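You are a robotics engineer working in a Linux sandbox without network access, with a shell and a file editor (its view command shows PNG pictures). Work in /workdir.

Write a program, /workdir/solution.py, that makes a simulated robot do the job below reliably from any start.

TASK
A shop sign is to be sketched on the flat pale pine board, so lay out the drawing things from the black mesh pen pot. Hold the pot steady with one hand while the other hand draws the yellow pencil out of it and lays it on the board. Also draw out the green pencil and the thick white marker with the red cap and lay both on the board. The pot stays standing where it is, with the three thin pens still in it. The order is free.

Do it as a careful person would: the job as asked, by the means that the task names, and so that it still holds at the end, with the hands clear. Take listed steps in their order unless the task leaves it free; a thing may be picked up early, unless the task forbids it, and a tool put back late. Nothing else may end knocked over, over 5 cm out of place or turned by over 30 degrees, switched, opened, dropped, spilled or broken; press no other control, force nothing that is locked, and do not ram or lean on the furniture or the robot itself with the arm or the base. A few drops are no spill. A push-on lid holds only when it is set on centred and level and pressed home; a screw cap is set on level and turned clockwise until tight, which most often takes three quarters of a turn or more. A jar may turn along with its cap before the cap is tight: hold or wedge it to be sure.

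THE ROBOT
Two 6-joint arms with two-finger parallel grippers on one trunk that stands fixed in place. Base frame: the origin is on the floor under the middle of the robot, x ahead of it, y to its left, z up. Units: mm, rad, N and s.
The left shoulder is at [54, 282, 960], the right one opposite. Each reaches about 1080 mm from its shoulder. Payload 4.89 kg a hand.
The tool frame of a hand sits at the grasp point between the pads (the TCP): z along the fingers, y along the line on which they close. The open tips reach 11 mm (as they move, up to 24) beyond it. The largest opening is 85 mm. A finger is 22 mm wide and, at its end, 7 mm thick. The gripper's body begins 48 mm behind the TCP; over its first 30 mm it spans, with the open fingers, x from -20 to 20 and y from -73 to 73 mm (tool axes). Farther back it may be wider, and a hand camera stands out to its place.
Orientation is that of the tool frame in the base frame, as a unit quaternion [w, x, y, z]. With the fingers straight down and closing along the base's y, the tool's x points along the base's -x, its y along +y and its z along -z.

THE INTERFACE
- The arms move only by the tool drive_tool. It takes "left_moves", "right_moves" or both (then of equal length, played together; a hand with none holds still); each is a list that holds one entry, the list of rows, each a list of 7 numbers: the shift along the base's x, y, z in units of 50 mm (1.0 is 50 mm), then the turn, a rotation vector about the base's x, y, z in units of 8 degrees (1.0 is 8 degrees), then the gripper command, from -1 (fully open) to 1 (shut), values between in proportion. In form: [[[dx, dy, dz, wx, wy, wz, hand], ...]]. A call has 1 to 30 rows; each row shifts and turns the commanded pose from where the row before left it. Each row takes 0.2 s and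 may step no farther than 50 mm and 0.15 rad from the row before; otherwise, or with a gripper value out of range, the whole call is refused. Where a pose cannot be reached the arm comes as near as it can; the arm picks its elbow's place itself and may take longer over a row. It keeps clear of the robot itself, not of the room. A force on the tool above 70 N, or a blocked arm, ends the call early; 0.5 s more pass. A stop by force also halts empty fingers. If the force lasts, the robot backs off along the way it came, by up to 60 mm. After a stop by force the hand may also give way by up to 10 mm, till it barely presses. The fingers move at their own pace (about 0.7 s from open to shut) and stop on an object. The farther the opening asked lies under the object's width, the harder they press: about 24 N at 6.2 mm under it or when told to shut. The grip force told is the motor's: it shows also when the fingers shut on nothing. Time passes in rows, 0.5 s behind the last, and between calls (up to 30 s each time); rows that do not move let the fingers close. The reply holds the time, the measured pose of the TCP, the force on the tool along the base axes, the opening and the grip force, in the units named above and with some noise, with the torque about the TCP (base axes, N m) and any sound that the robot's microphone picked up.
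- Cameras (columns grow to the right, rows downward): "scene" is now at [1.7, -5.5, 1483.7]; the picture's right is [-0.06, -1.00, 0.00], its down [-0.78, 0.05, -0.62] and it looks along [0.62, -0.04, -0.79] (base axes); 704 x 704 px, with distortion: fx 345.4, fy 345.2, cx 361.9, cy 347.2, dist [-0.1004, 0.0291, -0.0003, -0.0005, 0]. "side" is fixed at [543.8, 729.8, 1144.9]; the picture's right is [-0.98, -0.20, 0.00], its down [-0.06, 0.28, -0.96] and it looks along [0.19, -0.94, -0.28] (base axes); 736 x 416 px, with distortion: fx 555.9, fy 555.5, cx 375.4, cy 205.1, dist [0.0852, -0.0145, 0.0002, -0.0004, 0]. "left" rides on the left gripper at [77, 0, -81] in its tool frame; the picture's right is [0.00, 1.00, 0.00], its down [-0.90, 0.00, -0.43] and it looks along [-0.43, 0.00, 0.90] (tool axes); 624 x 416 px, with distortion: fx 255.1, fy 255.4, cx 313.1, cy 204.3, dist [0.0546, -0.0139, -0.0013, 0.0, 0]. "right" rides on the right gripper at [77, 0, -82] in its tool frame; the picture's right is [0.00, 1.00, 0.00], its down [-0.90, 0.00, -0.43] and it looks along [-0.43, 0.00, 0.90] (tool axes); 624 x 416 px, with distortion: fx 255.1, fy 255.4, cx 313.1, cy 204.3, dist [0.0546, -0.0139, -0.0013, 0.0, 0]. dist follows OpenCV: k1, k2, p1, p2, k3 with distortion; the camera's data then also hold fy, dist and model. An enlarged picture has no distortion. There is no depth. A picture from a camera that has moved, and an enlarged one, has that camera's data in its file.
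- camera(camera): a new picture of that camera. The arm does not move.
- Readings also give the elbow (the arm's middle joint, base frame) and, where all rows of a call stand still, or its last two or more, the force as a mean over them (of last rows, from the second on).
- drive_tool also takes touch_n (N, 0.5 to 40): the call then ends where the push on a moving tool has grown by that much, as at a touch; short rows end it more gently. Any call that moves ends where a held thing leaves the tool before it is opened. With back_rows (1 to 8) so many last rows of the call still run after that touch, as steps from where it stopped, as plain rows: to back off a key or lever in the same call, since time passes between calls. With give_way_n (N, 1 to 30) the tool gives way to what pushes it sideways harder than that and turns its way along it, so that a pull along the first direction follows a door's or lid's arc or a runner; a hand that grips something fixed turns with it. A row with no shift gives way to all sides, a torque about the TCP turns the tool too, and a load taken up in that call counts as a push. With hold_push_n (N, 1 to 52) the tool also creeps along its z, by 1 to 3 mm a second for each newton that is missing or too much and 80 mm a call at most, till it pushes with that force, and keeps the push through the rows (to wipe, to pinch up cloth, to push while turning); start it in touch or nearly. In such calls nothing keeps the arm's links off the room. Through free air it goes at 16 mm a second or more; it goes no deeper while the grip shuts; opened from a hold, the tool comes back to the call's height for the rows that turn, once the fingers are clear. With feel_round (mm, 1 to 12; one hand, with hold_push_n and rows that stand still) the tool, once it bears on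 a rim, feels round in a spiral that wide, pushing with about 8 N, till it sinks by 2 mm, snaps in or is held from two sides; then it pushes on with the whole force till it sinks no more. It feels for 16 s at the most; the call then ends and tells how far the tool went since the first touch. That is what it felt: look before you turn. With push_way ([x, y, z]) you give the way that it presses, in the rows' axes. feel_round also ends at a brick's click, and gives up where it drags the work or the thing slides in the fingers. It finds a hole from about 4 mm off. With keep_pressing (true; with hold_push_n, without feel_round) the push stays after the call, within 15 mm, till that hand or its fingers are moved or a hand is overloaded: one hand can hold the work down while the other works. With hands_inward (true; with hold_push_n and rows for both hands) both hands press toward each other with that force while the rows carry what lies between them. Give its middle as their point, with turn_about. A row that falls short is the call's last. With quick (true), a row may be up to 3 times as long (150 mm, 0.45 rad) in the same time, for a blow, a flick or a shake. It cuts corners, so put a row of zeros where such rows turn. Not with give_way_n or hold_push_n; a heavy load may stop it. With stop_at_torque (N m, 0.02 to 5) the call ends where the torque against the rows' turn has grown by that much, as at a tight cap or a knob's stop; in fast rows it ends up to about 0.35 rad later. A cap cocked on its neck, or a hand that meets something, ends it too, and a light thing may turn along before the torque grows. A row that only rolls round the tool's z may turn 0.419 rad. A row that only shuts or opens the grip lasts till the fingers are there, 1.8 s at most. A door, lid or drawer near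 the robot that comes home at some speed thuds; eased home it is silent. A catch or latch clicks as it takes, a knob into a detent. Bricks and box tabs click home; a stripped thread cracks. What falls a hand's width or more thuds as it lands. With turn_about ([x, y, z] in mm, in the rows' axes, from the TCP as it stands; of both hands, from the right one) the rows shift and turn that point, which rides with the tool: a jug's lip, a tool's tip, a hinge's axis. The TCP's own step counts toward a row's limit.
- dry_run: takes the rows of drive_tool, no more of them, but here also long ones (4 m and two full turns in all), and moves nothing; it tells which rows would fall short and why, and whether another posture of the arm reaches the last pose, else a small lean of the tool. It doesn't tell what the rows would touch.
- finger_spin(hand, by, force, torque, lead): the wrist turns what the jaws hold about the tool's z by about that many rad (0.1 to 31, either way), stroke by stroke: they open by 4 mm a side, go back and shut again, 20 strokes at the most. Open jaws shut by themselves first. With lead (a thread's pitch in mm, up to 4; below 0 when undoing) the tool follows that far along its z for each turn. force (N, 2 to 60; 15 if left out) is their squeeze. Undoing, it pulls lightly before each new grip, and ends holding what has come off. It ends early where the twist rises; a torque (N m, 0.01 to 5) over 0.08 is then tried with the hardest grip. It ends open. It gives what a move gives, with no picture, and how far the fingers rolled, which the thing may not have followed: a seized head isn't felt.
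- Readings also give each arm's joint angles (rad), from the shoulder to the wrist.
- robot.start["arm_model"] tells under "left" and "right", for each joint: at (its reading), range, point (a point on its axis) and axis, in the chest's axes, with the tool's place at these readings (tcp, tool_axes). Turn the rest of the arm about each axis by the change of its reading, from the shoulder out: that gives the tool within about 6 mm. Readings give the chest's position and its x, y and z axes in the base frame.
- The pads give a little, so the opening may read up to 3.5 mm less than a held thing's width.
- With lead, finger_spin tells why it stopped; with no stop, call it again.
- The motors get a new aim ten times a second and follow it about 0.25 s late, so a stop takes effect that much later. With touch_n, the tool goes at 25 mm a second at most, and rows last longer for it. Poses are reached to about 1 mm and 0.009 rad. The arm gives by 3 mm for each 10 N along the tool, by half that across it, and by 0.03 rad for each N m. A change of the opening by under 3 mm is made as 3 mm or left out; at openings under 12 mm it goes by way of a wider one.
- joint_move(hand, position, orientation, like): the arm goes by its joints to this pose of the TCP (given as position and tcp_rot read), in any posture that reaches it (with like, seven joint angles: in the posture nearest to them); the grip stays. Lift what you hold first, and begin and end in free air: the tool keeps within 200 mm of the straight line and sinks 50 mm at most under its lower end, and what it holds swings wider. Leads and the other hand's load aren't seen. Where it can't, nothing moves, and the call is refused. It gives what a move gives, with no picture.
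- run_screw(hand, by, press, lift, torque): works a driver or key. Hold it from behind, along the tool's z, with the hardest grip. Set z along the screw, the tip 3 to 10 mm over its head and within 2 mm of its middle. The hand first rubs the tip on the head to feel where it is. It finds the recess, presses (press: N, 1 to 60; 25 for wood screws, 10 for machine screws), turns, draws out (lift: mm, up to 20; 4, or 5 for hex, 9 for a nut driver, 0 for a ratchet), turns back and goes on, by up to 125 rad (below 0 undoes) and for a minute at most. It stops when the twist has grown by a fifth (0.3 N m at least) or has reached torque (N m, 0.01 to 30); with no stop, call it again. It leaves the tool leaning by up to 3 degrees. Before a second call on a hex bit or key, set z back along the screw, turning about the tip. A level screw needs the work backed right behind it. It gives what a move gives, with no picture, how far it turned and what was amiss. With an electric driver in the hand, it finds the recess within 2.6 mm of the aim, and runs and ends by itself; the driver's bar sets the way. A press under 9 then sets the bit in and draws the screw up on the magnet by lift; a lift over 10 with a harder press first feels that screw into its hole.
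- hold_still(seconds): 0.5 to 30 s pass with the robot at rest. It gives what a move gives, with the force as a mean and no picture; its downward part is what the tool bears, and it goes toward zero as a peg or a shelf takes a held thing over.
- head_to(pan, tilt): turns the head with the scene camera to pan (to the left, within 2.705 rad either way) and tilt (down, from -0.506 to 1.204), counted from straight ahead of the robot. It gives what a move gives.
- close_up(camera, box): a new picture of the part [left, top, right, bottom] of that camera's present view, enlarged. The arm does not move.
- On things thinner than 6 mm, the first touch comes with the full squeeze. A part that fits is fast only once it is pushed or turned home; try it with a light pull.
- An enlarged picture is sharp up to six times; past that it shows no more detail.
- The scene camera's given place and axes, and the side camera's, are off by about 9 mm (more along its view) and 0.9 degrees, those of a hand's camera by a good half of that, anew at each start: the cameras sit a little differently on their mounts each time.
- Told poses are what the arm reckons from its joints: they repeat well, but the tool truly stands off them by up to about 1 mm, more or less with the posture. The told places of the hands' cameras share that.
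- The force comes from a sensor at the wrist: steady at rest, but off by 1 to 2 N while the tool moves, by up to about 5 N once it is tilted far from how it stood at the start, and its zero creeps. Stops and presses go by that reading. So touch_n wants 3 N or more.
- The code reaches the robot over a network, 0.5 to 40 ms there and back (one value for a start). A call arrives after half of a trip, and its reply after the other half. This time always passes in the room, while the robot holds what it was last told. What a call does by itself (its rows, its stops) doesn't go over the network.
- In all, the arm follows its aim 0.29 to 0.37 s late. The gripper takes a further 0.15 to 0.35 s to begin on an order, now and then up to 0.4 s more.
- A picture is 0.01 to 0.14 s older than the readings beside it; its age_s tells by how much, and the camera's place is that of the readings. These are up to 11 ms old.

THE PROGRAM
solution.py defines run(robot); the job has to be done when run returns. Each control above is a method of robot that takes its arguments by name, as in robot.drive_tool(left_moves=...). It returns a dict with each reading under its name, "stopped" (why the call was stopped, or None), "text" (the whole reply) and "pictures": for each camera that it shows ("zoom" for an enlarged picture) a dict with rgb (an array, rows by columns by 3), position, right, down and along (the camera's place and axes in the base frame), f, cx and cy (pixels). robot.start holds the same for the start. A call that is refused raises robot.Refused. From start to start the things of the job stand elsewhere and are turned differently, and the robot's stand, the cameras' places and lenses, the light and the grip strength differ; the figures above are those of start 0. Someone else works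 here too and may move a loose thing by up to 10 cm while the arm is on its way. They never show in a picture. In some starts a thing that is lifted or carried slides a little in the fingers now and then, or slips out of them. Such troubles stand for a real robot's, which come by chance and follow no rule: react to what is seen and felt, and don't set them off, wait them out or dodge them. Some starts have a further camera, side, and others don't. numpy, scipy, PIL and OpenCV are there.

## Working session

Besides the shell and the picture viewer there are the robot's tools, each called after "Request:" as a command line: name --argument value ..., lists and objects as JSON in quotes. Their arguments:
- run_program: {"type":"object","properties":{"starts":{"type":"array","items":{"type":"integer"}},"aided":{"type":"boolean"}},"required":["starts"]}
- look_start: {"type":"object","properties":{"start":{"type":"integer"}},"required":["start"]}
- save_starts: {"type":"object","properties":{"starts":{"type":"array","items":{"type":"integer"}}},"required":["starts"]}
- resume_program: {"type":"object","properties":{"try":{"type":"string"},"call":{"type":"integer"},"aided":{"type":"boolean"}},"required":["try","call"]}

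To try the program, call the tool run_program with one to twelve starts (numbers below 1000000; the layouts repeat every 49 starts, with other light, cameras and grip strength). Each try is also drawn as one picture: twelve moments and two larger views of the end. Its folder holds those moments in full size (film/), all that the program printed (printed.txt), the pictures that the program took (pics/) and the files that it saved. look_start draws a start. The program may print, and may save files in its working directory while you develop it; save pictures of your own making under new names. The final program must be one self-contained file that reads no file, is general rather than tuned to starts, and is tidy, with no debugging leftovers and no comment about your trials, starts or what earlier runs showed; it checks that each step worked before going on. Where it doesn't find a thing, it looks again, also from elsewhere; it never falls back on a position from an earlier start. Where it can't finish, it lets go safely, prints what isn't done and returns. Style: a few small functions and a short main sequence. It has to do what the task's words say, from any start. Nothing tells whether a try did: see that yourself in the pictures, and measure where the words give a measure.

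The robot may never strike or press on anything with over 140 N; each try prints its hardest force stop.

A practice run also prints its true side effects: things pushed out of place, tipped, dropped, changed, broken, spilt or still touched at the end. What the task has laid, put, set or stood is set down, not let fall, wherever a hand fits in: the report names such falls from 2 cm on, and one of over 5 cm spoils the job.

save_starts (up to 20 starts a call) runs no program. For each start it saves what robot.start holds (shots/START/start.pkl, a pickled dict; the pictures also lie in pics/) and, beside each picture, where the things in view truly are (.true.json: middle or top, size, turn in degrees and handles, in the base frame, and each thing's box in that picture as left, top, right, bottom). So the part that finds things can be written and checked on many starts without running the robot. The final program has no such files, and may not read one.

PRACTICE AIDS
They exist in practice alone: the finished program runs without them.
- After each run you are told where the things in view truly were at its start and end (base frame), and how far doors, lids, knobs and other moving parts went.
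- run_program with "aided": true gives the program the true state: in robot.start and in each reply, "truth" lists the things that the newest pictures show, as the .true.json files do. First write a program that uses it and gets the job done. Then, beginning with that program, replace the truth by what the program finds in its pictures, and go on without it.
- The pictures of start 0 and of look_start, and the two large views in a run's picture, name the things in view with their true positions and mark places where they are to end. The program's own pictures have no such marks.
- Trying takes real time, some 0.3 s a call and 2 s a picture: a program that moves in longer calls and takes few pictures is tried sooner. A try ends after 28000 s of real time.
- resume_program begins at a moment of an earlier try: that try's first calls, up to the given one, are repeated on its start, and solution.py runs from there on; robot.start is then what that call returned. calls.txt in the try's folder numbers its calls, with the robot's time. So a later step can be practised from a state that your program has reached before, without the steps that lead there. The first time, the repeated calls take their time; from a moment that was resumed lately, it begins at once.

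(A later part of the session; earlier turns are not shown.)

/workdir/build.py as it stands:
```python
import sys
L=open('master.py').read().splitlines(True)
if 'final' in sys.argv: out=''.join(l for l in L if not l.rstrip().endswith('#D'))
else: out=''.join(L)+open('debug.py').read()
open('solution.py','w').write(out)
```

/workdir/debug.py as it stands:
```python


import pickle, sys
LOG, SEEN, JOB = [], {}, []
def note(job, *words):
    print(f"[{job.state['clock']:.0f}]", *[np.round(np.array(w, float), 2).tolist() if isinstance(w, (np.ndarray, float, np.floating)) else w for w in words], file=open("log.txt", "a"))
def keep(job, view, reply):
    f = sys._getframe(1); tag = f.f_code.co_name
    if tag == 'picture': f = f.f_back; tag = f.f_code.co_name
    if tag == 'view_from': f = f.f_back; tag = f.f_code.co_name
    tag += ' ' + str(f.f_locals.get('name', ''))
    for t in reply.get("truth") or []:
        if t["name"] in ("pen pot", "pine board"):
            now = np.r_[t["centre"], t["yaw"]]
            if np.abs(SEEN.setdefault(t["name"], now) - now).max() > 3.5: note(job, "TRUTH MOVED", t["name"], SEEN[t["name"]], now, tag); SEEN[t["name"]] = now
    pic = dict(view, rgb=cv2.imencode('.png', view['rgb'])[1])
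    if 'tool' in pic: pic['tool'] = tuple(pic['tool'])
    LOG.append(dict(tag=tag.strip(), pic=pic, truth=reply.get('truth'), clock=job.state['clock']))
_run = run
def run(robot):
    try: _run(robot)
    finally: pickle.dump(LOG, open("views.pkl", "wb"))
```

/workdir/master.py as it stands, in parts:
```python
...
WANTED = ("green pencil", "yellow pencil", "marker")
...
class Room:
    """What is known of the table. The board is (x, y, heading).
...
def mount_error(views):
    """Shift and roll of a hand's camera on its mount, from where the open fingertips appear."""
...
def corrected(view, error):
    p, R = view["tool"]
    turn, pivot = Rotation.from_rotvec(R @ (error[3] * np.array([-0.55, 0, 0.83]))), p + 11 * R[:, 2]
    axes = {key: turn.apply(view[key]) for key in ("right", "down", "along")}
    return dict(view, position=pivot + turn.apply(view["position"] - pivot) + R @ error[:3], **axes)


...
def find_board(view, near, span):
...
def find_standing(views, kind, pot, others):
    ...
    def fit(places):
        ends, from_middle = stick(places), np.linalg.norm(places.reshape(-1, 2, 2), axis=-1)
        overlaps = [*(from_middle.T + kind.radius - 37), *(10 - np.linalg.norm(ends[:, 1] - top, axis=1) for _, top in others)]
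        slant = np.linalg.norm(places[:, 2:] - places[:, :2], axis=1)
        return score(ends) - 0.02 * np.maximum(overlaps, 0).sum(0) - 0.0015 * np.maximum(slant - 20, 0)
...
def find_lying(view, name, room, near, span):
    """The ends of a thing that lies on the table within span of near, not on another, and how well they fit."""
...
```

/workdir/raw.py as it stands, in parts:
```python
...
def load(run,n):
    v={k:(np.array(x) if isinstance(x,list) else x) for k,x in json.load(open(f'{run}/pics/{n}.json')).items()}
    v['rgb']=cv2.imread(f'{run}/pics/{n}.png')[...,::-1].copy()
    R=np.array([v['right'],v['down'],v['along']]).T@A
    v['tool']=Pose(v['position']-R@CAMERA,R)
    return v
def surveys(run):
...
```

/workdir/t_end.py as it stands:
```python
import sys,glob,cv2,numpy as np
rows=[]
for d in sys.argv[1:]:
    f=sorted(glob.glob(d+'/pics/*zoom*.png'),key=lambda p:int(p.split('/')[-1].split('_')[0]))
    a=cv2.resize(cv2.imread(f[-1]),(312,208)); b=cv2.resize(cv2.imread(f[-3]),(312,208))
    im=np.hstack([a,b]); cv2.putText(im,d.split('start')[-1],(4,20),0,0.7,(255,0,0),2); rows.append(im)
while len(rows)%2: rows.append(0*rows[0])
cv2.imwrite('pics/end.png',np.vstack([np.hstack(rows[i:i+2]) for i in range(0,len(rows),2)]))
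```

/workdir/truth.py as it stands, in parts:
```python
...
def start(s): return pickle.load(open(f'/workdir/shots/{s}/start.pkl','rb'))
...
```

Request:
run_program --starts '[3051,3100,3102,3054,3055,3056,3057,3058,3059,3060,3061,3062]'

```text
start 3051: the program ran to its end; ended at 281 s after 128 calls; force stops 0; side effects: none; picture: runs/049_start3051/film.png
truly, at the start (base frame, mm): pen pot middle [855.0, -5.0, 784.0], turned -44.0 degrees; pencil middle [886.0, 4.0, 824.0], turned -163.0 degrees; pine board middle [751.0, -221.0, 745.0], turned -5.0 degrees; pencil middle [825.0, -15.0, 824.0], turned 19.0 degrees; marker pen middle [844.0, 8.0, 806.0], turned 63.0 degrees; table easel middle [808.0, -570.0, 938.0], turned -138.0 degrees; earring card middle [906.0, 370.0, 1306.0], turned -90.0 degrees; earring card middle [906.0, 490.0, 1306.0], turned -90.0 degrees; pen middle [862.0, 22.0, 810.0], turned -108.0 degrees; pen middle [849.0, -34.0, 810.0], turned 76.0 degrees; pen middle [875.0, -25.0, 810.0], turned 138.0 degrees; earring card middle [906.0, 370.0, 1446.0], turned -90.0 degrees
truly, at the end (base frame, mm): pen pot middle [855.0, -6.0, 784.0], turned -43.0 degrees; pencil middle [794.0, -225.0, 759.0], turned -95.0 degrees; pine board middle [751.0, -221.0, 745.0], turned -5.0 degrees; pencil middle [697.0, -217.0, 759.0], turned -95.0 degrees; marker pen middle [750.0, -227.0, 765.0], turned 86.0 degrees; table easel middle [808.0, -570.0, 938.0], turned -138.0 degrees
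Done: both pencils and the marker lie on the board.

start 3100: the program ran to its end; ended at 276 s after 128 calls; force stops 0; side effects: none; picture: runs/049_start3100/film.png
truly, at the start (base frame, mm): pen pot middle [855.0, -5.0, 784.0], turned -44.0 degrees; pencil middle [886.0, 4.0, 824.0], turned -163.0 degrees; pine board middle [751.0, -221.0, 745.0], turned -5.0 degrees; pencil middle [825.0, -15.0, 824.0], turned 19.0 degrees; marker pen middle [844.0, 8.0, 806.0], turned 63.0 degrees; table easel middle [808.0, -570.0, 938.0], turned -138.0 degrees
truly, at the end (base frame, mm): pen pot middle [855.0, -6.0, 784.0], turned -44.0 degrees; pencil middle [793.0, -222.0, 759.0], turned -95.0 degrees; pine board middle [751.0, -221.0, 745.0], turned -5.0 degrees; pencil middle [696.0, -215.0, 759.0], turned -95.0 degrees; marker pen middle [750.0, -221.0, 765.0], turned -95.0 degrees; table easel middle [808.0, -570.0, 938.0], turned -138.0 degrees
Done: both pencils and the marker lie on the board.

start 3102: the program ran to its end; ended at 281 s after 128 calls; force stops 0; side effects: none; picture: runs/049_start3102/film.png
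truly, at the start (base frame, mm): pen pot middle [820.0, 266.0, 784.0], turned 89.0 degrees; pencil middle [793.0, 282.0, 824.0], turned -30.0 degrees; pine board middle [706.0, -174.0, 745.0], turned 81.0 degrees; pencil middle [848.0, 250.0, 824.0], turned 151.0 degrees; marker pen middle [818.0, 249.0, 806.0], turned -164.0 degrees; pen middle [821.0, 294.0, 810.0], turned -89.0 degrees; pen middle [795.0, 253.0, 810.0], turned 25.0 degrees; earring card middle [906.0, 420.0, 1306.0], turned -90.0 degrees; earring card middle [906.0, 540.0, 1306.0], turned -90.0 degrees; pen middle [845.0, 281.0, 810.0], turned -151.0 degrees
truly, at the end (base frame, mm): pen pot middle [821.0, 265.0, 784.0], turned 90.0 degrees; pencil middle [694.0, -230.0, 759.0], turned -9.0 degrees; pine board middle [706.0, -174.0, 745.0], turned 81.0 degrees; pencil middle [712.0, -121.0, 759.0], turned -9.0 degrees; marker pen middle [706.0, -175.0, 763.0], turned -10.0 degrees; table easel middle [808.0, -520.0, 938.0], turned -138.0 degrees
Done: both pencils and the marker lie on the board.

start 3054: the program ran to its end; ended at 282 s after 125 calls; force stops 0; side effects: none; picture: runs/049_start3054/film.png
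truly, at the start (base frame, mm): pen pot middle [913.0, 40.0, 784.0], turned 89.0 degrees; pencil middle [885.0, 56.0, 824.0], turned -30.0 degrees; pine board middle [772.0, -185.0, 745.0], turned 61.0 degrees; pencil middle [941.0, 24.0, 824.0], turned 151.0 degrees; marker pen middle [911.0, 23.0, 806.0], turned -164.0 degrees; pen middle [914.0, 68.0, 810.0], turned -89.0 degrees; pen middle [888.0, 27.0, 810.0], turned 25.0 degrees
truly, at the end (base frame, mm): pen pot middle [912.0, 39.0, 784.0], turned 88.0 degrees; pencil middle [744.0, -233.0, 759.0], turned -28.0 degrees; pine board middle [772.0, -185.0, 745.0], turned 61.0 degrees; pencil middle [798.0, -135.0, 759.0], turned -28.0 degrees; marker pen middle [770.0, -182.0, 763.0], turned -28.0 degrees; table easel middle [858.0, -570.0, 938.0], turned -138.0 degrees
Done: both pencils and the marker lie on the board.

start 3055: the program ran to its end; ended at 291 s after 128 calls; force stops 0; side effects: none; picture: runs/049_start3055/film.png
truly, at the start (base frame, mm): pen pot middle [665.0, 213.0, 784.0], turned 162.0 degrees; pencil middle [641.0, 191.0, 824.0], turned 43.0 degrees; pine board middle [742.0, -122.0, 745.0], turned -54.0 degrees; pencil middle [689.0, 234.0, 824.0], turned -136.0 degrees; marker pen middle [680.0, 206.0, 806.0], turned -92.0 degrees; pen middle [658.0, 241.0, 810.0], turned -78.0 degrees; pen middle [639.0, 222.0, 810.0], turned -16.0 degrees; pen middle [670.0, 185.0, 810.0], turned 98.0 degrees; earring card middle [906.0, 420.0, 1306.0], turned -90.0 degrees
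truly, at the end (base frame, mm): pen pot middle [667.0, 214.0, 784.0], turned 163.0 degrees; pencil middle [765.0, -157.0, 759.0], turned 35.0 degrees; pine board middle [742.0, -122.0, 745.0], turned -54.0 degrees; pencil middle [708.0, -74.0, 759.0], turned 35.0 degrees; marker pen middle [731.0, -113.0, 764.0], turned 19.0 degrees; table easel middle [808.0, -520.0, 938.0], turned -138.0 degrees; pen middle [659.0, 241.0, 809.0], turned -77.0 degrees; pen middle [639.0, 221.0, 810.0], turned -5.0 degrees; pen middle [672.0, 186.0, 810.0], turned 99.0 degrees
Done: both pencils and the marker lie on the board.

start 3056: the program ran to its end; ended at 274 s after 126 calls; force stops 0; side effects: none; picture: runs/049_start3056/film.png
truly, at the start (base frame, mm): pen pot middle [935.0, 171.0, 784.0], turned -103.0 degrees; pencil middle [959.0, 149.0, 824.0], turned 138.0 degrees; pine board middle [743.0, -56.0, 745.0], turned -175.0 degrees; pencil middle [911.0, 192.0, 824.0], turned -41.0 degrees; marker pen middle [941.0, 187.0, 806.0], turned 4.0 degrees; pen middle [908.0, 161.0, 810.0], turned 17.0 degrees; earring card middle [956.0, 420.0, 1306.0], turned -90.0 degrees; pen middle [928.0, 144.0, 810.0], turned 79.0 degrees; pen middle [962.0, 179.0, 810.0], turned -167.0 degrees; earring card middle [956.0, 540.0, 1306.0], turned -90.0 degrees; table easel middle [858.0, -520.0, 938.0], turned -138.0 degrees
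truly, at the end (base frame, mm): pen pot middle [935.0, 171.0, 784.0], turned -103.0 degrees; pencil middle [682.0, -61.0, 759.0], turned -84.0 degrees; pine board middle [743.0, -56.0, 745.0], turned -175.0 degrees; pencil middle [792.0, -51.0, 759.0], turned -85.0 degrees; marker pen middle [737.0, -57.0, 765.0], turned -84.0 degrees; table easel middle [858.0, -520.0, 938.0], turned -138.0 degrees
Done: both pencils and the marker lie on the board.

start 3057: the program ran to its end; ended at 293 s after 128 calls; force stops 0; side effects: none; picture: runs/049_start3057/film.png
truly, at the start (base frame, mm): pen pot middle [676.0, 173.0, 784.0], turned 174.0 degrees; pencil middle [658.0, 147.0, 824.0], turned 55.0 degrees; pine board middle [734.0, -90.0, 745.0], turned -145.0 degrees; pencil middle [694.0, 199.0, 824.0], turned -124.0 degrees; marker pen middle [692.0, 169.0, 806.0], turned -79.0 degrees; pen middle [663.0, 198.0, 810.0], turned -66.0 degrees; pen middle [648.0, 176.0, 810.0], turned -4.0 degrees; earring card middle [906.0, 470.0, 1306.0], turned -90.0 degrees; pen middle [687.0, 147.0, 810.0], turned 110.0 degrees; table easel middle [808.0, -470.0, 938.0], turned -138.0 degrees; earring card middle [906.0, 590.0, 1306.0], turned -90.0 degrees
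truly, at the end (base frame, mm): pen pot middle [676.0, 173.0, 784.0], turned 174.0 degrees; pencil middle [686.0, -119.0, 759.0], turned -58.0 degrees; pine board middle [734.0, -90.0, 745.0], turned -145.0 degrees; pencil middle [782.0, -61.0, 759.0], turned -57.0 degrees; marker pen middle [734.0, -92.0, 764.0], turned -58.0 degrees; table easel middle [808.0, -470.0, 938.0], turned -138.0 degrees; pen middle [663.0, 198.0, 809.0], turned -66.0 degrees; pen middle [648.0, 175.0, 810.0], turned 5.0 degrees; dust cloth middle [418.0, -759.0, 756.0], its own corners [[579.0, -820.0, 736.0], [400.0, -809.0, 736.0], [250.0, -709.0, 736.0], [471.0, -701.0, 738.0]], 20% lying open
Done: both pencils and the marker lie on the board.

start 3058: the program ran to its end; ended at 291 s after 129 calls; force stops 0; side effects: none; picture: runs/049_start3058/film.png
truly, at the start (base frame, mm): pen pot middle [766.0, 67.0, 784.0], turned -41.0 degrees; pencil middle [796.0, 77.0, 824.0], turned -160.0 degrees; pine board middle [794.0, -155.0, 745.0], turned -80.0 degrees; pencil middle [736.0, 56.0, 824.0], turned 21.0 degrees; marker pen middle [755.0, 79.0, 806.0], turned 66.0 degrees; table easel middle [808.0, -520.0, 938.0], turned -138.0 degrees; pen middle [772.0, 94.0, 810.0], turned -105.0 degrees; pen middle [762.0, 38.0, 810.0], turned 79.0 degrees; pen middle [787.0, 48.0, 810.0], turned 141.0 degrees
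truly, at the end (base frame, mm): pen pot middle [767.0, 67.0, 784.0], turned -41.0 degrees; pencil middle [783.0, -102.0, 759.0], turned 1.0 degrees; pine board middle [794.0, -155.0, 745.0], turned -80.0 degrees; pencil middle [801.0, -211.0, 759.0], turned 17.0 degrees; marker pen middle [793.0, -156.0, 765.0], turned 1.0 degrees; table easel middle [808.0, -520.0, 938.0], turned -138.0 degrees
Done: both pencils and the marker lie on the board.

start 3059: the program ran to its end; ended at 284 s after 127 calls; force stops 0; side effects: none; picture: runs/049_start3059/film.png
truly, at the start (base frame, mm): pen pot middle [711.0, 305.0, 784.0], turned 23.0 degrees; pencil middle [715.0, 336.0, 824.0], turned -96.0 degrees; pine board middle [754.0, -78.0, 745.0], turned -158.0 degrees; pencil middle [708.0, 273.0, 824.0], turned 85.0 degrees; marker pen middle [695.0, 300.0, 806.0], turned 130.0 degrees; pen middle [689.0, 322.0, 810.0], turned -41.0 degrees; pen middle [737.0, 315.0, 810.0], turned -155.0 degrees; pen middle [735.0, 288.0, 810.0], turned 143.0 degrees; earring card middle [906.0, 470.0, 1306.0], turned -90.0 degrees
truly, at the end (base frame, mm): pen pot middle [712.0, 306.0, 784.0], turned 24.0 degrees; pencil middle [702.0, -97.0, 759.0], turned -68.0 degrees; pine board middle [754.0, -78.0, 745.0], turned -158.0 degrees; pencil middle [808.0, -56.0, 759.0], turned -67.0 degrees; marker pen middle [754.0, -76.0, 765.0], turned -68.0 degrees; table easel middle [808.0, -470.0, 938.0], turned -138.0 degrees; pen middle [690.0, 323.0, 810.0], turned -42.0 degrees; pen middle [738.0, 317.0, 810.0], turned -146.0 degrees; pen middle [736.0, 290.0, 809.0], turned 143.0 degrees; dust cloth middle [418.0, -759.0, 756.0], its own corners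 [[579.0, -820.0, 736.0], [400.0, -809.0, 736.0], [250.0, -709.0, 736.0], [471.0, -701.0, 738.0]], 20% lying open
Done: both pencils and the marker lie on the board.

start 3060: the program ran to its end; ended at 293 s after 126 calls; force stops 0; side effects: none; picture: runs/049_start3060/film.png
truly, at the start (base frame, mm): pen pot middle [758.0, 122.0, 784.0], turned -102.0 degrees; pencil middle [782.0, 100.0, 824.0], turned 139.0 degrees; pine board middle [773.0, -118.0, 745.0], turned 88.0 degrees; pencil middle [734.0, 143.0, 824.0], turned -40.0 degrees; marker pen middle [764.0, 137.0, 806.0], turned 4.0 degrees; table easel middle [808.0, -470.0, 938.0], turned -138.0 degrees; pen middle [731.0, 112.0, 810.0], turned 18.0 degrees; pen middle [785.0, 130.0, 810.0], turned -166.0 degrees; pen middle [751.0, 94.0, 810.0], turned 80.0 degrees
truly, at the end (base frame, mm): pen pot middle [758.0, 122.0, 784.0], turned -102.0 degrees; pencil middle [772.0, -174.0, 759.0], turned -3.0 degrees; pine board middle [773.0, -118.0, 745.0], turned 88.0 degrees; pencil middle [776.0, -64.0, 759.0], turned -2.0 degrees; marker pen middle [773.0, -120.0, 765.0], turned -3.0 degrees; table easel middle [808.0, -470.0, 938.0], turned -138.0 degrees; dust cloth middle [418.0, -759.0, 756.0], its own corners [[579.0, -820.0, 736.0], [400.0, -809.0, 736.0], [250.0, -709.0, 736.0], [471.0, -701.0, 738.0]], 20% lying open
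Done: both pencils and the marker lie on the board.

start 3061: the program ran to its end; ended at 279 s after 126 calls; force stops 0; side effects: none; picture: runs/049_start3061/film.png
truly, at the start (base frame, mm): pen pot middle [774.0, 116.0, 784.0], turned 68.0 degrees; pencil middle [754.0, 141.0, 824.0], turned -51.0 degrees; pine board middle [832.0, -161.0, 745.0], turned 178.0 degrees; pencil middle [794.0, 91.0, 824.0], turned 130.0 degrees; marker pen middle [766.0, 101.0, 806.0], turned 174.0 degrees; pen middle [746.0, 113.0, 810.0], turned 4.0 degrees; pen middle [786.0, 141.0, 810.0], turned -110.0 degrees; pen middle [802.0, 121.0, 810.0], turned -172.0 degrees; table easel middle [808.0, -520.0, 938.0], turned -138.0 degrees
truly, at the end (base frame, mm): pen pot middle [774.0, 116.0, 784.0], turned 68.0 degrees; pencil middle [889.0, -166.0, 759.0], turned -76.0 degrees; pine board middle [832.0, -161.0, 745.0], turned 178.0 degrees; pencil middle [778.0, -163.0, 759.0], turned -92.0 degrees; marker pen middle [838.0, -162.0, 763.0], turned -82.0 degrees; table easel middle [808.0, -520.0, 938.0], turned -138.0 degrees
Done: both pencils and the marker lie on the board.

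start 3062: the program ran to its end; ended at 288 s after 125 calls; force stops 0; side effects: none; picture: runs/049_start3062/film.png
truly, at the start (base frame, mm): pen pot middle [659.0, 216.0, 784.0], turned 104.0 degrees; pencil middle [628.0, 225.0, 824.0], turned -15.0 degrees; pine board middle [750.0, -56.0, 745.0], turned -85.0 degrees; pencil middle [690.0, 207.0, 824.0], turned 166.0 degrees; marker pen middle [661.0, 199.0, 806.0], turned -150.0 degrees; pen middle [653.0, 243.0, 810.0], turned -74.0 degrees; pen middle [679.0, 236.0, 810.0], turned -136.0 degrees; pen middle [638.0, 197.0, 810.0], turned 40.0 degrees; earring card middle [906.0, 420.0, 1306.0], turned -90.0 degrees
truly, at the end (base frame, mm): pen pot middle [659.0, 215.0, 784.0], turned 104.0 degrees; pencil middle [751.0, -110.0, 759.0], turned -4.0 degrees; pine board middle [750.0, -56.0, 745.0], turned -85.0 degrees; pencil middle [741.0, -2.0, 759.0], turned 4.0 degrees; marker pen middle [748.0, -54.0, 763.0], turned 3.0 degrees; table easel middle [808.0, -520.0, 938.0], turned -138.0 degrees; pen middle [652.0, 243.0, 810.0], turned -66.0 degrees; pen middle [679.0, 236.0, 809.0], turned -137.0 degrees; pen middle [638.0, 197.0, 810.0], turned 40.0 degrees
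Done: both pencils and the marker lie on the board.
```

```bash
cd /workdir && python3 t_end.py runs/049_start* && python3 - <<'E'
import cv2
a=cv2.imread('pics/end.png');cv2.imwrite('pics/end.png',cv2.resize(a,None,fx=0.8,fy=0.8,interpolation=cv2.INTER_AREA))
E
sed -n 150,200p runs/045_start3070/calls.txt | tr '\n' ';'
```

```text
150 330.4 s drive_tool;151 331.5 s head_to;152 331.5 s camera;153 331.5 s close_up;154 334.7 s drive_tool;155 334.7 s close_up;156 337.4 s drive_tool;157 337.4 s close_up;158 340.0 s drive_tool;159 340.0 s close_up;160 343.3 s drive_tool;161 350.1 s drive_tool;162 351.0 s drive_tool;163 351.0 s close_up;164 353.3 s drive_tool;165 353.4 s close_up;166 356.5 s drive_tool;167 356.5 s close_up;168 360.2 s drive_tool;169 379.1 s drive_tool;170 379.1 s close_up;171 380.4 s drive_tool;172 384.3 s drive_tool;173 386.0 s drive_tool;174 387.7 s drive_tool;175 389.8 s drive_tool;176 391.7 s drive_tool;177 395.9 s drive_tool;178 395.9 s close_up;179 397.0 s drive_tool;180 399.7 s drive_tool;181 401.8 s drive_tool;182 404.5 s drive_tool;183 408.4 s drive_tool;184 410.9 s drive_tool;185 413.0 s drive_tool;186 415.7 s drive_tool;187 419.4 s drive_tool;188 420.4 s head_to;189 420.5 s camera;190 420.5 s close_up;191 423.6 s drive_tool;192 423.6 s close_up;193 426.4 s drive_tool;194 426.4 s close_up;195 428.9 s drive_tool;196 429.0 s close_up;197 432.3 s drive_tool;198 439.0 s drive_tool;199 439.9 s drive_tool;200 439.9 s close_up;
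```

View /workdir/pics/end.png

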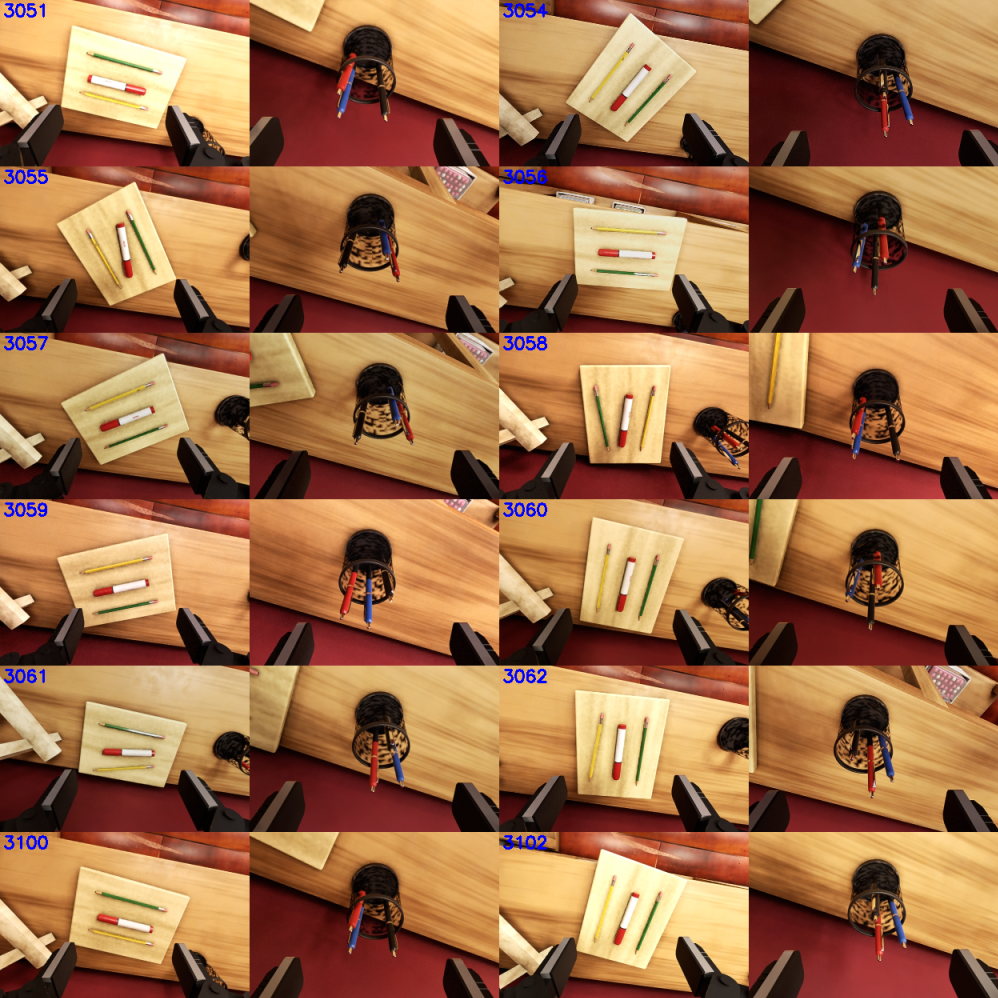

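```bash
cd /workdir && cat > solution.py <<'E'
def run(robot):
    print("\n".join(l for l in robot.start["text"].splitlines() if not l.startswith(("left", "chest", "head")))[:900])
    robot.close_up(camera="right", box=[155, 150, 471, 400])
E
```

```text
(no output)
```

Request:
resume_program --try "045_start3070" --call 180

```text
start 3070: the program ran to its end; ended at 400 s after 1 calls; force stops 0; side effects: pot of pens is still touched; pot of pens pencil2 is still touched; picture: runs/050_start3070/film.png
truly, at the start (base frame, mm): pen pot middle [838.0, 410.0, 784.0], turned -136.0 degrees; pencil middle [846.0, 379.0, 824.0], turned 105.0 degrees; pine board middle [718.0, -97.0, 745.0], turned -6.0 degrees; pencil middle [830.0, 440.0, 824.0], turned -74.0 degrees; marker pen middle [852.0, 420.0, 806.0], turned -29.0 degrees; pen middle [810.0, 416.0, 810.0], turned -16.0 degrees; pen middle [817.0, 391.0, 810.0], turned 46.0 degrees
truly, at the end (base frame, mm): pen pot middle [841.0, 411.0, 784.0], turned -134.0 degrees; pencil middle [674.0, -134.0, 759.0], turned -96.0 degrees; pine board middle [718.0, -97.0, 745.0], turned -6.0 degrees; pencil middle [773.0, -98.0, 759.0], turned -96.0 degrees; marker pen middle [716.0, -89.0, 765.0], turned -96.0 degrees; pen middle [813.0, 417.0, 809.0], turned -15.0 degrees; pen middle [822.0, 390.0, 810.0], turned 58.0 degrees; pen middle [868.0, 401.0, 810.0], turned 150.0 degrees; table easel middle [808.0, -470.0, 938.0], turned -138.0 degrees
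clock: 399.7
right_position: [661.7, -79.1, 786.5]
right_tcp_rot: [-0.001, 0.749, 0.663, 0.001]
right_contact_force: [0.5, -0.1, 2.1]
right_torque: [0.0, 0.08, 0.01]
right_finger_gap: 24.5
right_grip_force: 0.2
right_joint angles: [0.319, 0.714, 0.0, 1.557, 2.272, 1.569, 2.012]
right_elbow: [322.0, -325.9, 1281.1]
right joints allow a turn about the tool's z of: [1.047, -5.061]
stopped in row 11 (right hand): the force on the tool changed by as much as was asked; the commanded pose now lies on the row's line, as far along as the tool got
```

```bash
cd /workdir && cp old/final_049.py solution.py; ls runs/050*/pics
```

```text
218_zoom.json
218_zoom.png
```

```bash
cd /workdir && python3 - <<'E'
import cv2,numpy as np
T=[cv2.imread(f) for f in ('runs/045_start3070/pics/200_zoom.png','runs/045_start3070/pics/212_zoom.png','runs/050_start3070/pics/218_zoom.png')]
cv2.imwrite('pics/m.png',np.hstack([cv2.resize(t,(int(t.shape[1]*330/t.shape[0]),330)) for t in T]))
E
python3 - <<'E'
import sys;sys.path.insert(0,'/workdir')
import os;os.chdir('/workdir')
from raw import *
np.set_printoptions(suppress=True,precision=1)
run='runs/045_start3070';S=surveys(run);print(S[-3]);V=[[load(run,n) for n in s] for s in S[:5]]
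e=mount_error([v for s in V for v in s[3:]][-8:]);v=corrected(V[4][5],e);print(e)
B=find_board(v,(718,-97),(75,55))[0];r=Room(928.,None,B)
for n in WANTED: 
    x,f=find_lying(v,n,r,B,150);print(n,x,x.mean(0),f)
    if f>.14: r.things[n]=x
E
```

```text
Traceback (most recent call last):
  File "<stdin>", line 5, in <module>
IndexError: list index out of range
```

View /workdir/pics/m.png

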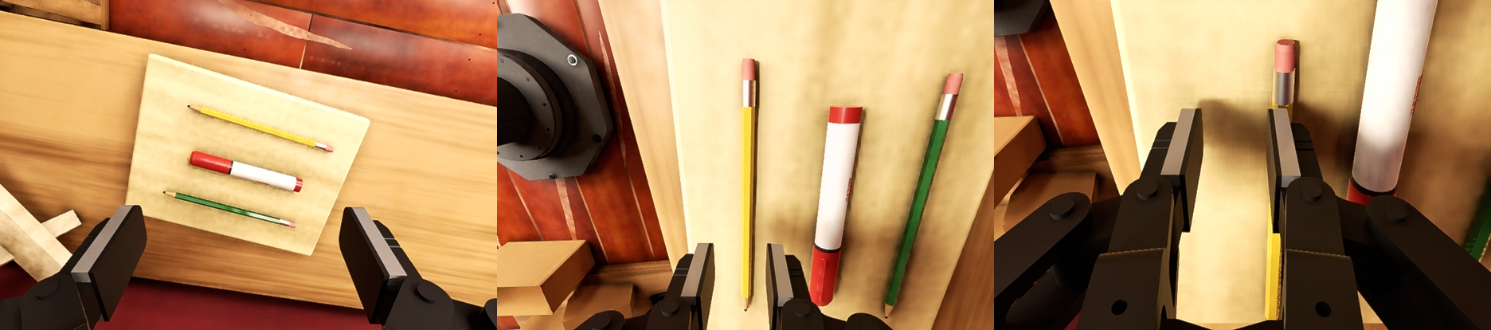

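```bash
cd /workdir && python3 - <<'E'
s=open('master.py').read()
s=s.replace('''        overlaps = [*(from_middle.T + kind.radius - 37), *(10 - np.linalg.norm(ends[:, 1] - top, axis=1) for _, top in others)]
''','''        overlaps = [10 - np.linalg.norm(ends[:, 1] - top, axis=1) for _, top in others]
        overlaps += list(from_middle.T + kind.radius - 37)
''')
open('master.py','w').write(s)
E
cp master.py old/master_051.py && python3 build.py final && grep -cE "note\(|keep\(|JOB|open\(|truth|#D|pickle" solution.py; python3 -c "import solution; print('ok')"; cp solution.py old/final_051.py; awk 'length>125' solution.py; diff old/final_049.py solution.py; grep -n "#" solution.py; tail -20 solution.py
```

```text
0
ok
423c423,424
<         overlaps = [*(from_middle.T + kind.radius - 37), *(10 - np.linalg.norm(ends[:, 1] - top, axis=1) for _, top in others)]
---
>         overlaps = [10 - np.linalg.norm(ends[:, 1] - top, axis=1) for _, top in others]
>         overlaps += list(from_middle.T + kind.radius - 37)
26:# grips: depths under the top at which to grasp; bands: colour, from and to (from the foot), weight.
36:# The right arm's measures; the left arm is its mirror image.
85:# Geometry and the arm
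221:# Finding things in pictures: models are laid over the picture and shifted until they fit best
472:# Planning
664:# Moving
762:# Looking
880:# The steps of the job
    print("Not done: " + "; ".join(missing) if missing else "Done: both pencils and the marker lie on the board.")


def run(robot):
    job = Job(robot)
    clear_hands(job)
    for _ in range(MOST_ROUNDS):
        try:
            survey(job)
            if not job.to_do():
                break
            next_step(job)
            job.failures, job.room.tried = 0, []
        except (Failed, robot.Refused) as why:
            print("Looking again:", why)
            job.failures = 0 if isinstance(why, Slipped) else job.failures + 1
            clear_hands(job)
            if job.failures == MOST_FAILURES:
                break
    report(job)
```

Request:
run_program --starts '[3064,3065,3066,3067,3068,3069,3119,3071,3072,3122,3074,3075]'

```text
start 3064: the program ran to its end; ended at 288 s after 130 calls; force stops 0; side effects: none; picture: runs/051_start3064/film.png
truly, at the start (base frame, mm): pen pot middle [675.0, 84.0, 784.0], turned -27.0 degrees; pencil middle [702.0, 101.0, 824.0], turned -146.0 degrees; pine board middle [771.0, -133.0, 745.0], turned 7.0 degrees; pencil middle [648.0, 66.0, 824.0], turned 35.0 degrees; marker pen middle [661.0, 93.0, 806.0], turned 79.0 degrees; pen middle [675.0, 112.0, 810.0], turned -91.0 degrees; earring card middle [906.0, 420.0, 1306.0], turned -90.0 degrees; pen middle [678.0, 55.0, 810.0], turned 93.0 degrees; pen middle [700.0, 70.0, 810.0], turned 155.0 degrees; earring card middle [906.0, 540.0, 1306.0], turned -90.0 degrees; table easel middle [808.0, -520.0, 938.0], turned -138.0 degrees; earring card middle [906.0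, 420.0, 1446.0], turned -90.0 degrees
truly, at the end (base frame, mm): pen pot middle [675.0, 83.0, 784.0], turned -27.0 degrees; pencil middle [729.0, -133.0, 759.0], turned -83.0 degrees; pine board middle [771.0, -133.0, 745.0], turned 7.0 degrees; pencil middle [826.0, -122.0, 759.0], turned -83.0 degrees; marker pen middle [770.0, -128.0, 765.0], turned -83.0 degrees; table easel middle [808.0, -520.0, 938.0], turned -138.0 degrees
Done: both pencils and the marker lie on the board.

start 3065: the program ran to its end; ended at 305 s after 132 calls; force stops 0; side effects: none; picture: runs/051_start3065/film.png
truly, at the start (base frame, mm): pen pot middle [691.0, 232.0, 784.0], turned 170.0 degrees; pencil middle [671.0, 207.0, 824.0], turned 51.0 degrees; pine board middle [776.0, -94.0, 745.0], turned -156.0 degrees; pencil middle [711.0, 257.0, 824.0], turned -127.0 degrees; marker pen middle [707.0, 227.0, 806.0], turned -83.0 degrees; pen middle [680.0, 258.0, 810.0], turned -70.0 degrees; pen middle [664.0, 237.0, 810.0], turned -8.0 degrees; pen middle [700.0, 205.0, 810.0], turned 106.0 degrees; earring card middle [956.0, 420.0, 1306.0], turned -90.0 degrees
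truly, at the end (base frame, mm): pen pot middle [691.0, 232.0, 784.0], turned 171.0 degrees; pencil middle [726.0, -115.0, 759.0], turned -66.0 degrees; pine board middle [776.0, -94.0, 745.0], turned -156.0 degrees; pencil middle [830.0, -66.0, 759.0], turned -72.0 degrees; marker pen middle [778.0, -92.0, 764.0], turned -53.0 degrees; pen middle [680.0, 258.0, 809.0], turned -70.0 degrees; pen middle [663.0, 236.0, 810.0], turned 3.0 degrees; table easel middle [858.0, -520.0, 938.0], turned -138.0 degrees; pen middle [700.0, 205.0, 810.0], turned 106.0 degrees
Done: both pencils and the marker lie on the board.

start 3066: the program ran to its end; ended at 299 s after 127 calls; force stops 0; side effects: none; picture: runs/051_start3066/film.png
truly, at the start (base frame, mm): pen pot middle [848.0, 260.0, 784.0], turned -175.0 degrees; pencil middle [835.0, 231.0, 824.0], turned 66.0 degrees; pine board middle [807.0, -27.0, 745.0], turned -80.0 degrees; pencil middle [861.0, 289.0, 824.0], turned -113.0 degrees; marker pen middle [865.0, 259.0, 806.0], turned -69.0 degrees; earring card middle [956.0, 420.0, 1306.0], turned -90.0 degrees; earring card middle [956.0, 540.0, 1306.0], turned -90.0 degrees; pen middle [831.0, 283.0, 810.0], turned -55.0 degrees; pen middle [820.0, 258.0, 810.0], turned 7.0 degrees
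truly, at the end (base frame, mm): pen pot middle [849.0, 260.0, 784.0], turned -175.0 degrees; pencil middle [815.0, -82.0, 759.0], turned 0.0 degrees; pine board middle [807.0, -27.0, 745.0], turned -80.0 degrees; pencil middle [797.0, 28.0, 759.0], turned 9.0 degrees; marker pen middle [808.0, -29.0, 764.0], turned 9.0 degrees; table easel middle [858.0, -520.0, 938.0], turned -138.0 degrees
Done: both pencils and the marker lie on the board.

start 3067: the program ran to its end; ended at 300 s after 125 calls; force stops 0; side effects: none; picture: runs/051_start3067/film.png
truly, at the start (base frame, mm): pen pot middle [750.0, 120.0, 784.0], turned 137.0 degrees; pencil middle [720.0, 110.0, 824.0], turned 18.0 degrees; pine board middle [866.0, -136.0, 745.0], turned 89.0 degrees; pencil middle [780.0, 129.0, 824.0], turned -161.0 degrees; marker pen middle [761.0, 107.0, 806.0], turned -116.0 degrees; pen middle [730.0, 140.0, 810.0], turned -41.0 degrees; pen middle [755.0, 148.0, 810.0], turned -103.0 degrees; pen middle [743.0, 92.0, 810.0], turned 73.0 degrees
truly, at the end (base frame, mm): pen pot middle [750.0, 119.0, 784.0], turned 137.0 degrees; pencil middle [865.0, -182.0, 759.0], turned -2.0 degrees; pine board middle [866.0, -136.0, 745.0], turned 89.0 degrees; pencil middle [866.0, -82.0, 759.0], turned -1.0 degrees; marker pen middle [866.0, -125.0, 763.0], turned -1.0 degrees; table easel middle [858.0, -470.0, 938.0], turned -138.0 degrees; dust cloth middle [468.0, -759.0, 756.0], its own corners [[629.0, -820.0, 736.0], [450.0, -809.0, 736.0], [300.0, -709.0, 736.0], [521.0, -701.0, 738.0]], 20% lying open
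Done: both pencils and the marker lie on the board.

start 3068: the program ran to its end; ended at 292 s after 129 calls; force stops 0; side effects: none; picture: runs/051_start3068/film.png
truly, at the start (base frame, mm): pen pot middle [807.0, 332.0, 784.0], turned 155.0 degrees; pencil middle [781.0, 313.0, 824.0], turned 36.0 degrees; pine board middle [757.0, -128.0, 745.0], turned 135.0 degrees; pencil middle [833.0, 350.0, 824.0], turned -143.0 degrees; marker pen middle [821.0, 323.0, 806.0], turned -99.0 degrees; pen middle [782.0, 345.0, 810.0], turned -23.0 degrees; pen middle [804.0, 360.0, 810.0], turned -85.0 degrees; pen middle [809.0, 304.0, 810.0], turned 91.0 degrees
truly, at the end (base frame, mm): pen pot middle [806.0, 331.0, 784.0], turned 154.0 degrees; pencil middle [793.0, -170.0, 759.0], turned 43.0 degrees; pine board middle [757.0, -128.0, 745.0], turned 135.0 degrees; pencil middle [717.0, -84.0, 759.0], turned 43.0 degrees; marker pen middle [754.0, -123.0, 764.0], turned -121.0 degrees; table easel middle [858.0, -520.0, 938.0], turned -138.0 degrees; pen middle [781.0, 343.0, 810.0], turned -14.0 degrees; pen middle [803.0, 359.0, 809.0], turned -87.0 degrees
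Done: both pencils and the marker lie on the board.

start 3069: the program ran to its end; ended at 275 s after 125 calls; force stops 0; side effects: none; picture: runs/051_start3069/film.png
truly, at the start (base frame, mm): pen pot middle [815.0, 188.0, 784.0], turned 11.0 degrees; pencil middle [825.0, 218.0, 824.0], turned -108.0 degrees; pine board middle [737.0, -159.0, 745.0], turned 16.0 degrees; pencil middle [805.0, 158.0, 824.0], turned 73.0 degrees; marker pen middle [798.0, 187.0, 806.0], turned 117.0 degrees; pen middle [797.0, 210.0, 810.0], turned -53.0 degrees; pen middle [843.0, 192.0, 810.0], turned -167.0 degrees; pen middle [835.0, 167.0, 810.0], turned 131.0 degrees
truly, at the end (base frame, mm): pen pot middle [816.0, 188.0, 784.0], turned 11.0 degrees; pencil middle [679.0, -173.0, 759.0], turned -74.0 degrees; pine board middle [737.0, -159.0, 745.0], turned 16.0 degrees; pencil middle [786.0, -142.0, 759.0], turned -74.0 degrees; marker pen middle [734.0, -163.0, 765.0], turned 107.0 degrees; table easel middle [858.0, -570.0, 938.0], turned -138.0 degrees
Done: both pencils and the marker lie on the board.

start 3119: the program ran to its end; ended at 363 s after 173 calls; force stops 0; side effects: none; picture: runs/051_start3119/film.png
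truly, at the start (base frame, mm): pen pot middle [838.0, 410.0, 784.0], turned -136.0 degrees; pencil middle [846.0, 379.0, 824.0], turned 105.0 degrees; pine board middle [718.0, -97.0, 745.0], turned -6.0 degrees; pencil middle [830.0, 440.0, 824.0], turned -74.0 degrees; marker pen middle [852.0, 420.0, 806.0], turned -29.0 degrees; pen middle [810.0, 416.0, 810.0], turned -16.0 degrees; pen middle [817.0, 391.0, 810.0], turned 46.0 degrees
truly, at the end (base frame, mm): pen pot middle [838.0, 409.0, 784.0], turned -136.0 degrees; pencil middle [663.0, -91.0, 759.0], turned -96.0 degrees; pine board middle [718.0, -97.0, 745.0], turned -6.0 degrees; pencil middle [770.0, -103.0, 759.0], turned -98.0 degrees; marker pen middle [716.0, -98.0, 765.0], turned -96.0 degrees; table easel middle [808.0, -470.0, 938.0], turned -138.0 degrees; dust cloth middle [418.0, -759.0, 756.0], its own corners [[579.0, -820.0, 736.0], [400.0, -809.0, 736.0], [250.0, -709.0, 736.0], [471.0, -701.0, 738.0]], 20% lying open; pen middle [810.0, 416.0, 809.0], turned -16.0 degrees; pen middle [818.0, 389.0, 810.0], turned 56.0 degrees
Done: both pencils and the marker lie on the board.

start 3071: the program ran to its end; ended at 335 s after 149 calls; force stops 0; side effects: none; picture: runs/051_start3071/film.png
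truly, at the start (base frame, mm): pen pot middle [718.0, 337.0, 784.0], turned 51.0 degrees; pencil middle [707.0, 367.0, 824.0], turned -68.0 degrees; pine board middle [741.0, -151.0, 745.0], turned -123.0 degrees; pencil middle [730.0, 307.0, 824.0], turned 113.0 degrees; marker pen middle [706.0, 325.0, 806.0], turned 157.0 degrees; pen middle [690.0, 342.0, 810.0], turned -13.0 degrees; pen middle [737.0, 358.0, 810.0], turned -127.0 degrees; pen middle [747.0, 333.0, 810.0], turned 171.0 degrees; earring card middle [906.0, 420.0, 1306.0], turned -90.0 degrees; earring card middle [906.0, 540.0, 1306.0], turned -90.0 degrees
truly, at the end (base frame, mm): pen pot middle [720.0, 337.0, 784.0], turned 51.0 degrees; pencil middle [710.0, -200.0, 759.0], turned -35.0 degrees; pine board middle [741.0, -151.0, 745.0], turned -123.0 degrees; pencil middle [773.0, -107.0, 759.0], turned -42.0 degrees; marker pen middle [743.0, -155.0, 765.0], turned -43.0 degrees; pen middle [692.0, 342.0, 810.0], turned -13.0 degrees; table easel middle [808.0, -520.0, 938.0], turned -138.0 degrees; pen middle [737.0, 359.0, 810.0], turned -117.0 degrees; pen middle [748.0, 333.0, 809.0], turned 170.0 degrees
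Looking again: the marker is not seen where it was
Done: both pencils and the marker lie on the board.

start 3072: the program ran to its end; ended at 286 s after 130 calls; force stops 0; side effects: none; picture: runs/051_start3072/film.png
truly, at the start (base frame, mm): pen pot middle [762.0, 120.0, 784.0], turned 167.0 degrees; pencil middle [740.0, 96.0, 824.0], turned 48.0 degrees; pine board middle [750.0, -136.0, 745.0], turned -26.0 degrees; pencil middle [783.0, 144.0, 824.0], turned -130.0 degrees; marker pen middle [778.0, 114.0, 806.0], turned -86.0 degrees; pen middle [752.0, 147.0, 810.0], turned -73.0 degrees; pen middle [735.0, 127.0, 810.0], turned -11.0 degrees; pen middle [770.0, 93.0, 810.0], turned 103.0 degrees; earring card middle [906.0, 370.0, 1306.0], turned -90.0 degrees; earring card middle [906.0, 490.0, 1306.0], turned -90.0 degrees
truly, at the end (base frame, mm): pen pot middle [763.0, 120.0, 784.0], turned 167.0 degrees; pencil middle [801.0, -162.0, 759.0], turned -109.0 degrees; pine board middle [750.0, -136.0, 745.0], turned -26.0 degrees; pencil middle [702.0, -111.0, 759.0], turned -117.0 degrees; marker pen middle [750.0, -136.0, 764.0], turned -118.0 degrees; table easel middle [808.0, -570.0, 938.0], turned -138.0 degrees
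Done: both pencils and the marker lie on the board.

start 3122: the program ran to its end; ended at 286 s after 130 calls; force stops 0; side effects: none; picture: runs/051_start3122/film.png
truly, at the start (base frame, mm): pen pot middle [849.0, 192.0, 784.0], turned 171.0 degrees; pencil middle [829.0, 167.0, 824.0], turned 52.0 degrees; pine board middle [813.0, -107.0, 745.0], turned -18.0 degrees; pencil middle [869.0, 217.0, 824.0], turned -127.0 degrees; marker pen middle [865.0, 187.0, 806.0], turned -82.0 degrees; earring card middle [906.0, 420.0, 1306.0], turned -90.0 degrees; earring card middle [906.0, 540.0, 1306.0], turned -90.0 degrees; table easel middle [808.0, -520.0, 938.0], turned -138.0 degrees; pen middle [838.0, 218.0, 810.0], turned -69.0 degrees; pen middle [821.0, 197.0, 810.0], turned -7.0 degrees; pen middle [859.0, 165.0, 810.0], turned 107.0 degrees
truly, at the end (base frame, mm): pen pot middle [849.0, 192.0, 784.0], turned 171.0 degrees; pencil middle [870.0, -123.0, 759.0], turned -102.0 degrees; pine board middle [813.0, -107.0, 745.0], turned -18.0 degrees; pencil middle [760.0, -91.0, 759.0], turned 72.0 degrees; marker pen middle [813.0, -104.0, 764.0], turned -100.0 degrees; table easel middle [808.0, -520.0, 938.0], turned -138.0 degrees
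Done: both pencils and the marker lie on the board.

start 3074: the program ran to its end; ended at 276 s after 126 calls; force stops 0; side effects: none; picture: runs/051_start3074/film.png
truly, at the start (base frame, mm): pen pot middle [756.0, 120.0, 784.0], turned -87.0 degrees; pencil middle [785.0, 105.0, 824.0], turned 154.0 degrees; pine board middle [760.0, -81.0, 745.0], turned 10.0 degrees; pencil middle [727.0, 134.0, 824.0], turned -25.0 degrees; marker pen middle [757.0, 136.0, 806.0], turned 19.0 degrees; table easel middle [808.0, -470.0, 938.0], turned -138.0 degrees; pen middle [733.0, 103.0, 810.0], turned 33.0 degrees; pen middle [780.0, 134.0, 810.0], turned -151.0 degrees; pen middle [756.0, 92.0, 810.0], turned 95.0 degrees; earring card middle [906.0, 470.0, 1306.0], turned -90.0 degrees
truly, at the end (base frame, mm): pen pot middle [756.0, 120.0, 784.0], turned -87.0 degrees; pencil middle [807.0, -74.0, 759.0], turned -67.0 degrees; pine board middle [760.0, -81.0, 745.0], turned 10.0 degrees; pencil middle [709.0, -90.0, 759.0], turned -81.0 degrees; marker pen middle [761.0, -83.0, 765.0], turned -73.0 degrees; table easel middle [808.0, -470.0, 938.0], turned -138.0 degrees; dust cloth middle [418.0, -759.0, 756.0], its own corners [[579.0, -820.0, 736.0], [400.0, -809.0, 736.0], [250.0, -709.0, 736.0], [471.0, -701.0, 738.0]], 20% lying open
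Done: both pencils and the marker lie on the board.

start 3075: the program ran to its end; ended at 339 s after 163 calls; force stops 0; side effects: none; picture: runs/051_start3075/film.png
truly, at the start (base frame, mm): pen pot middle [887.0, 201.0, 784.0], turned 76.0 degrees; pencil middle [864.0, 223.0, 824.0], turned -43.0 degrees; pine board middle [794.0, -78.0, 745.0], turned 173.0 degrees; pencil middle [910.0, 179.0, 824.0], turned 138.0 degrees; marker pen middle [881.0, 185.0, 806.0], turned -177.0 degrees; earring card middle [906.0, 470.0, 1306.0], turned -90.0 degrees; pen middle [860.0, 194.0, 810.0], turned 12.0 degrees; pen middle [895.0, 228.0, 810.0], turned -102.0 degrees; pen middle [914.0, 210.0, 810.0], turned -164.0 degrees; earring card middle [906.0, 590.0, 1306.0], turned -90.0 degrees
truly, at the end (base frame, mm): pen pot middle [888.0, 201.0, 784.0], turned 76.0 degrees; pencil middle [851.0, -83.0, 759.0], turned -81.0 degrees; pine board middle [794.0, -78.0, 745.0], turned 173.0 degrees; pencil middle [737.0, -73.0, 759.0], turned -97.0 degrees; marker pen middle [781.0, -77.0, 763.0], turned -97.0 degrees; table easel middle [808.0, -470.0, 938.0], turned -138.0 degrees; dust cloth middle [418.0, -759.0, 756.0], its own corners [[579.0, -820.0, 736.0], [400.0, -809.0, 736.0], [250.0, -709.0, 736.0], [471.0, -701.0, 738.0]], 20% lying open
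Looking again: the thing slipped out of the right hand
Done: both pencils and the marker lie on the board.
```

```bash
cd /workdir && cmp solution.py old/final_051.py && wc solution.py && python3 t_end.py runs/051_start* && ls -la pics/end.png
```

```text
 1049  7012 52063 solution.py
-rw-r--r-- 1 agent agent 2301936 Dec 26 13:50 pics/end.png
```

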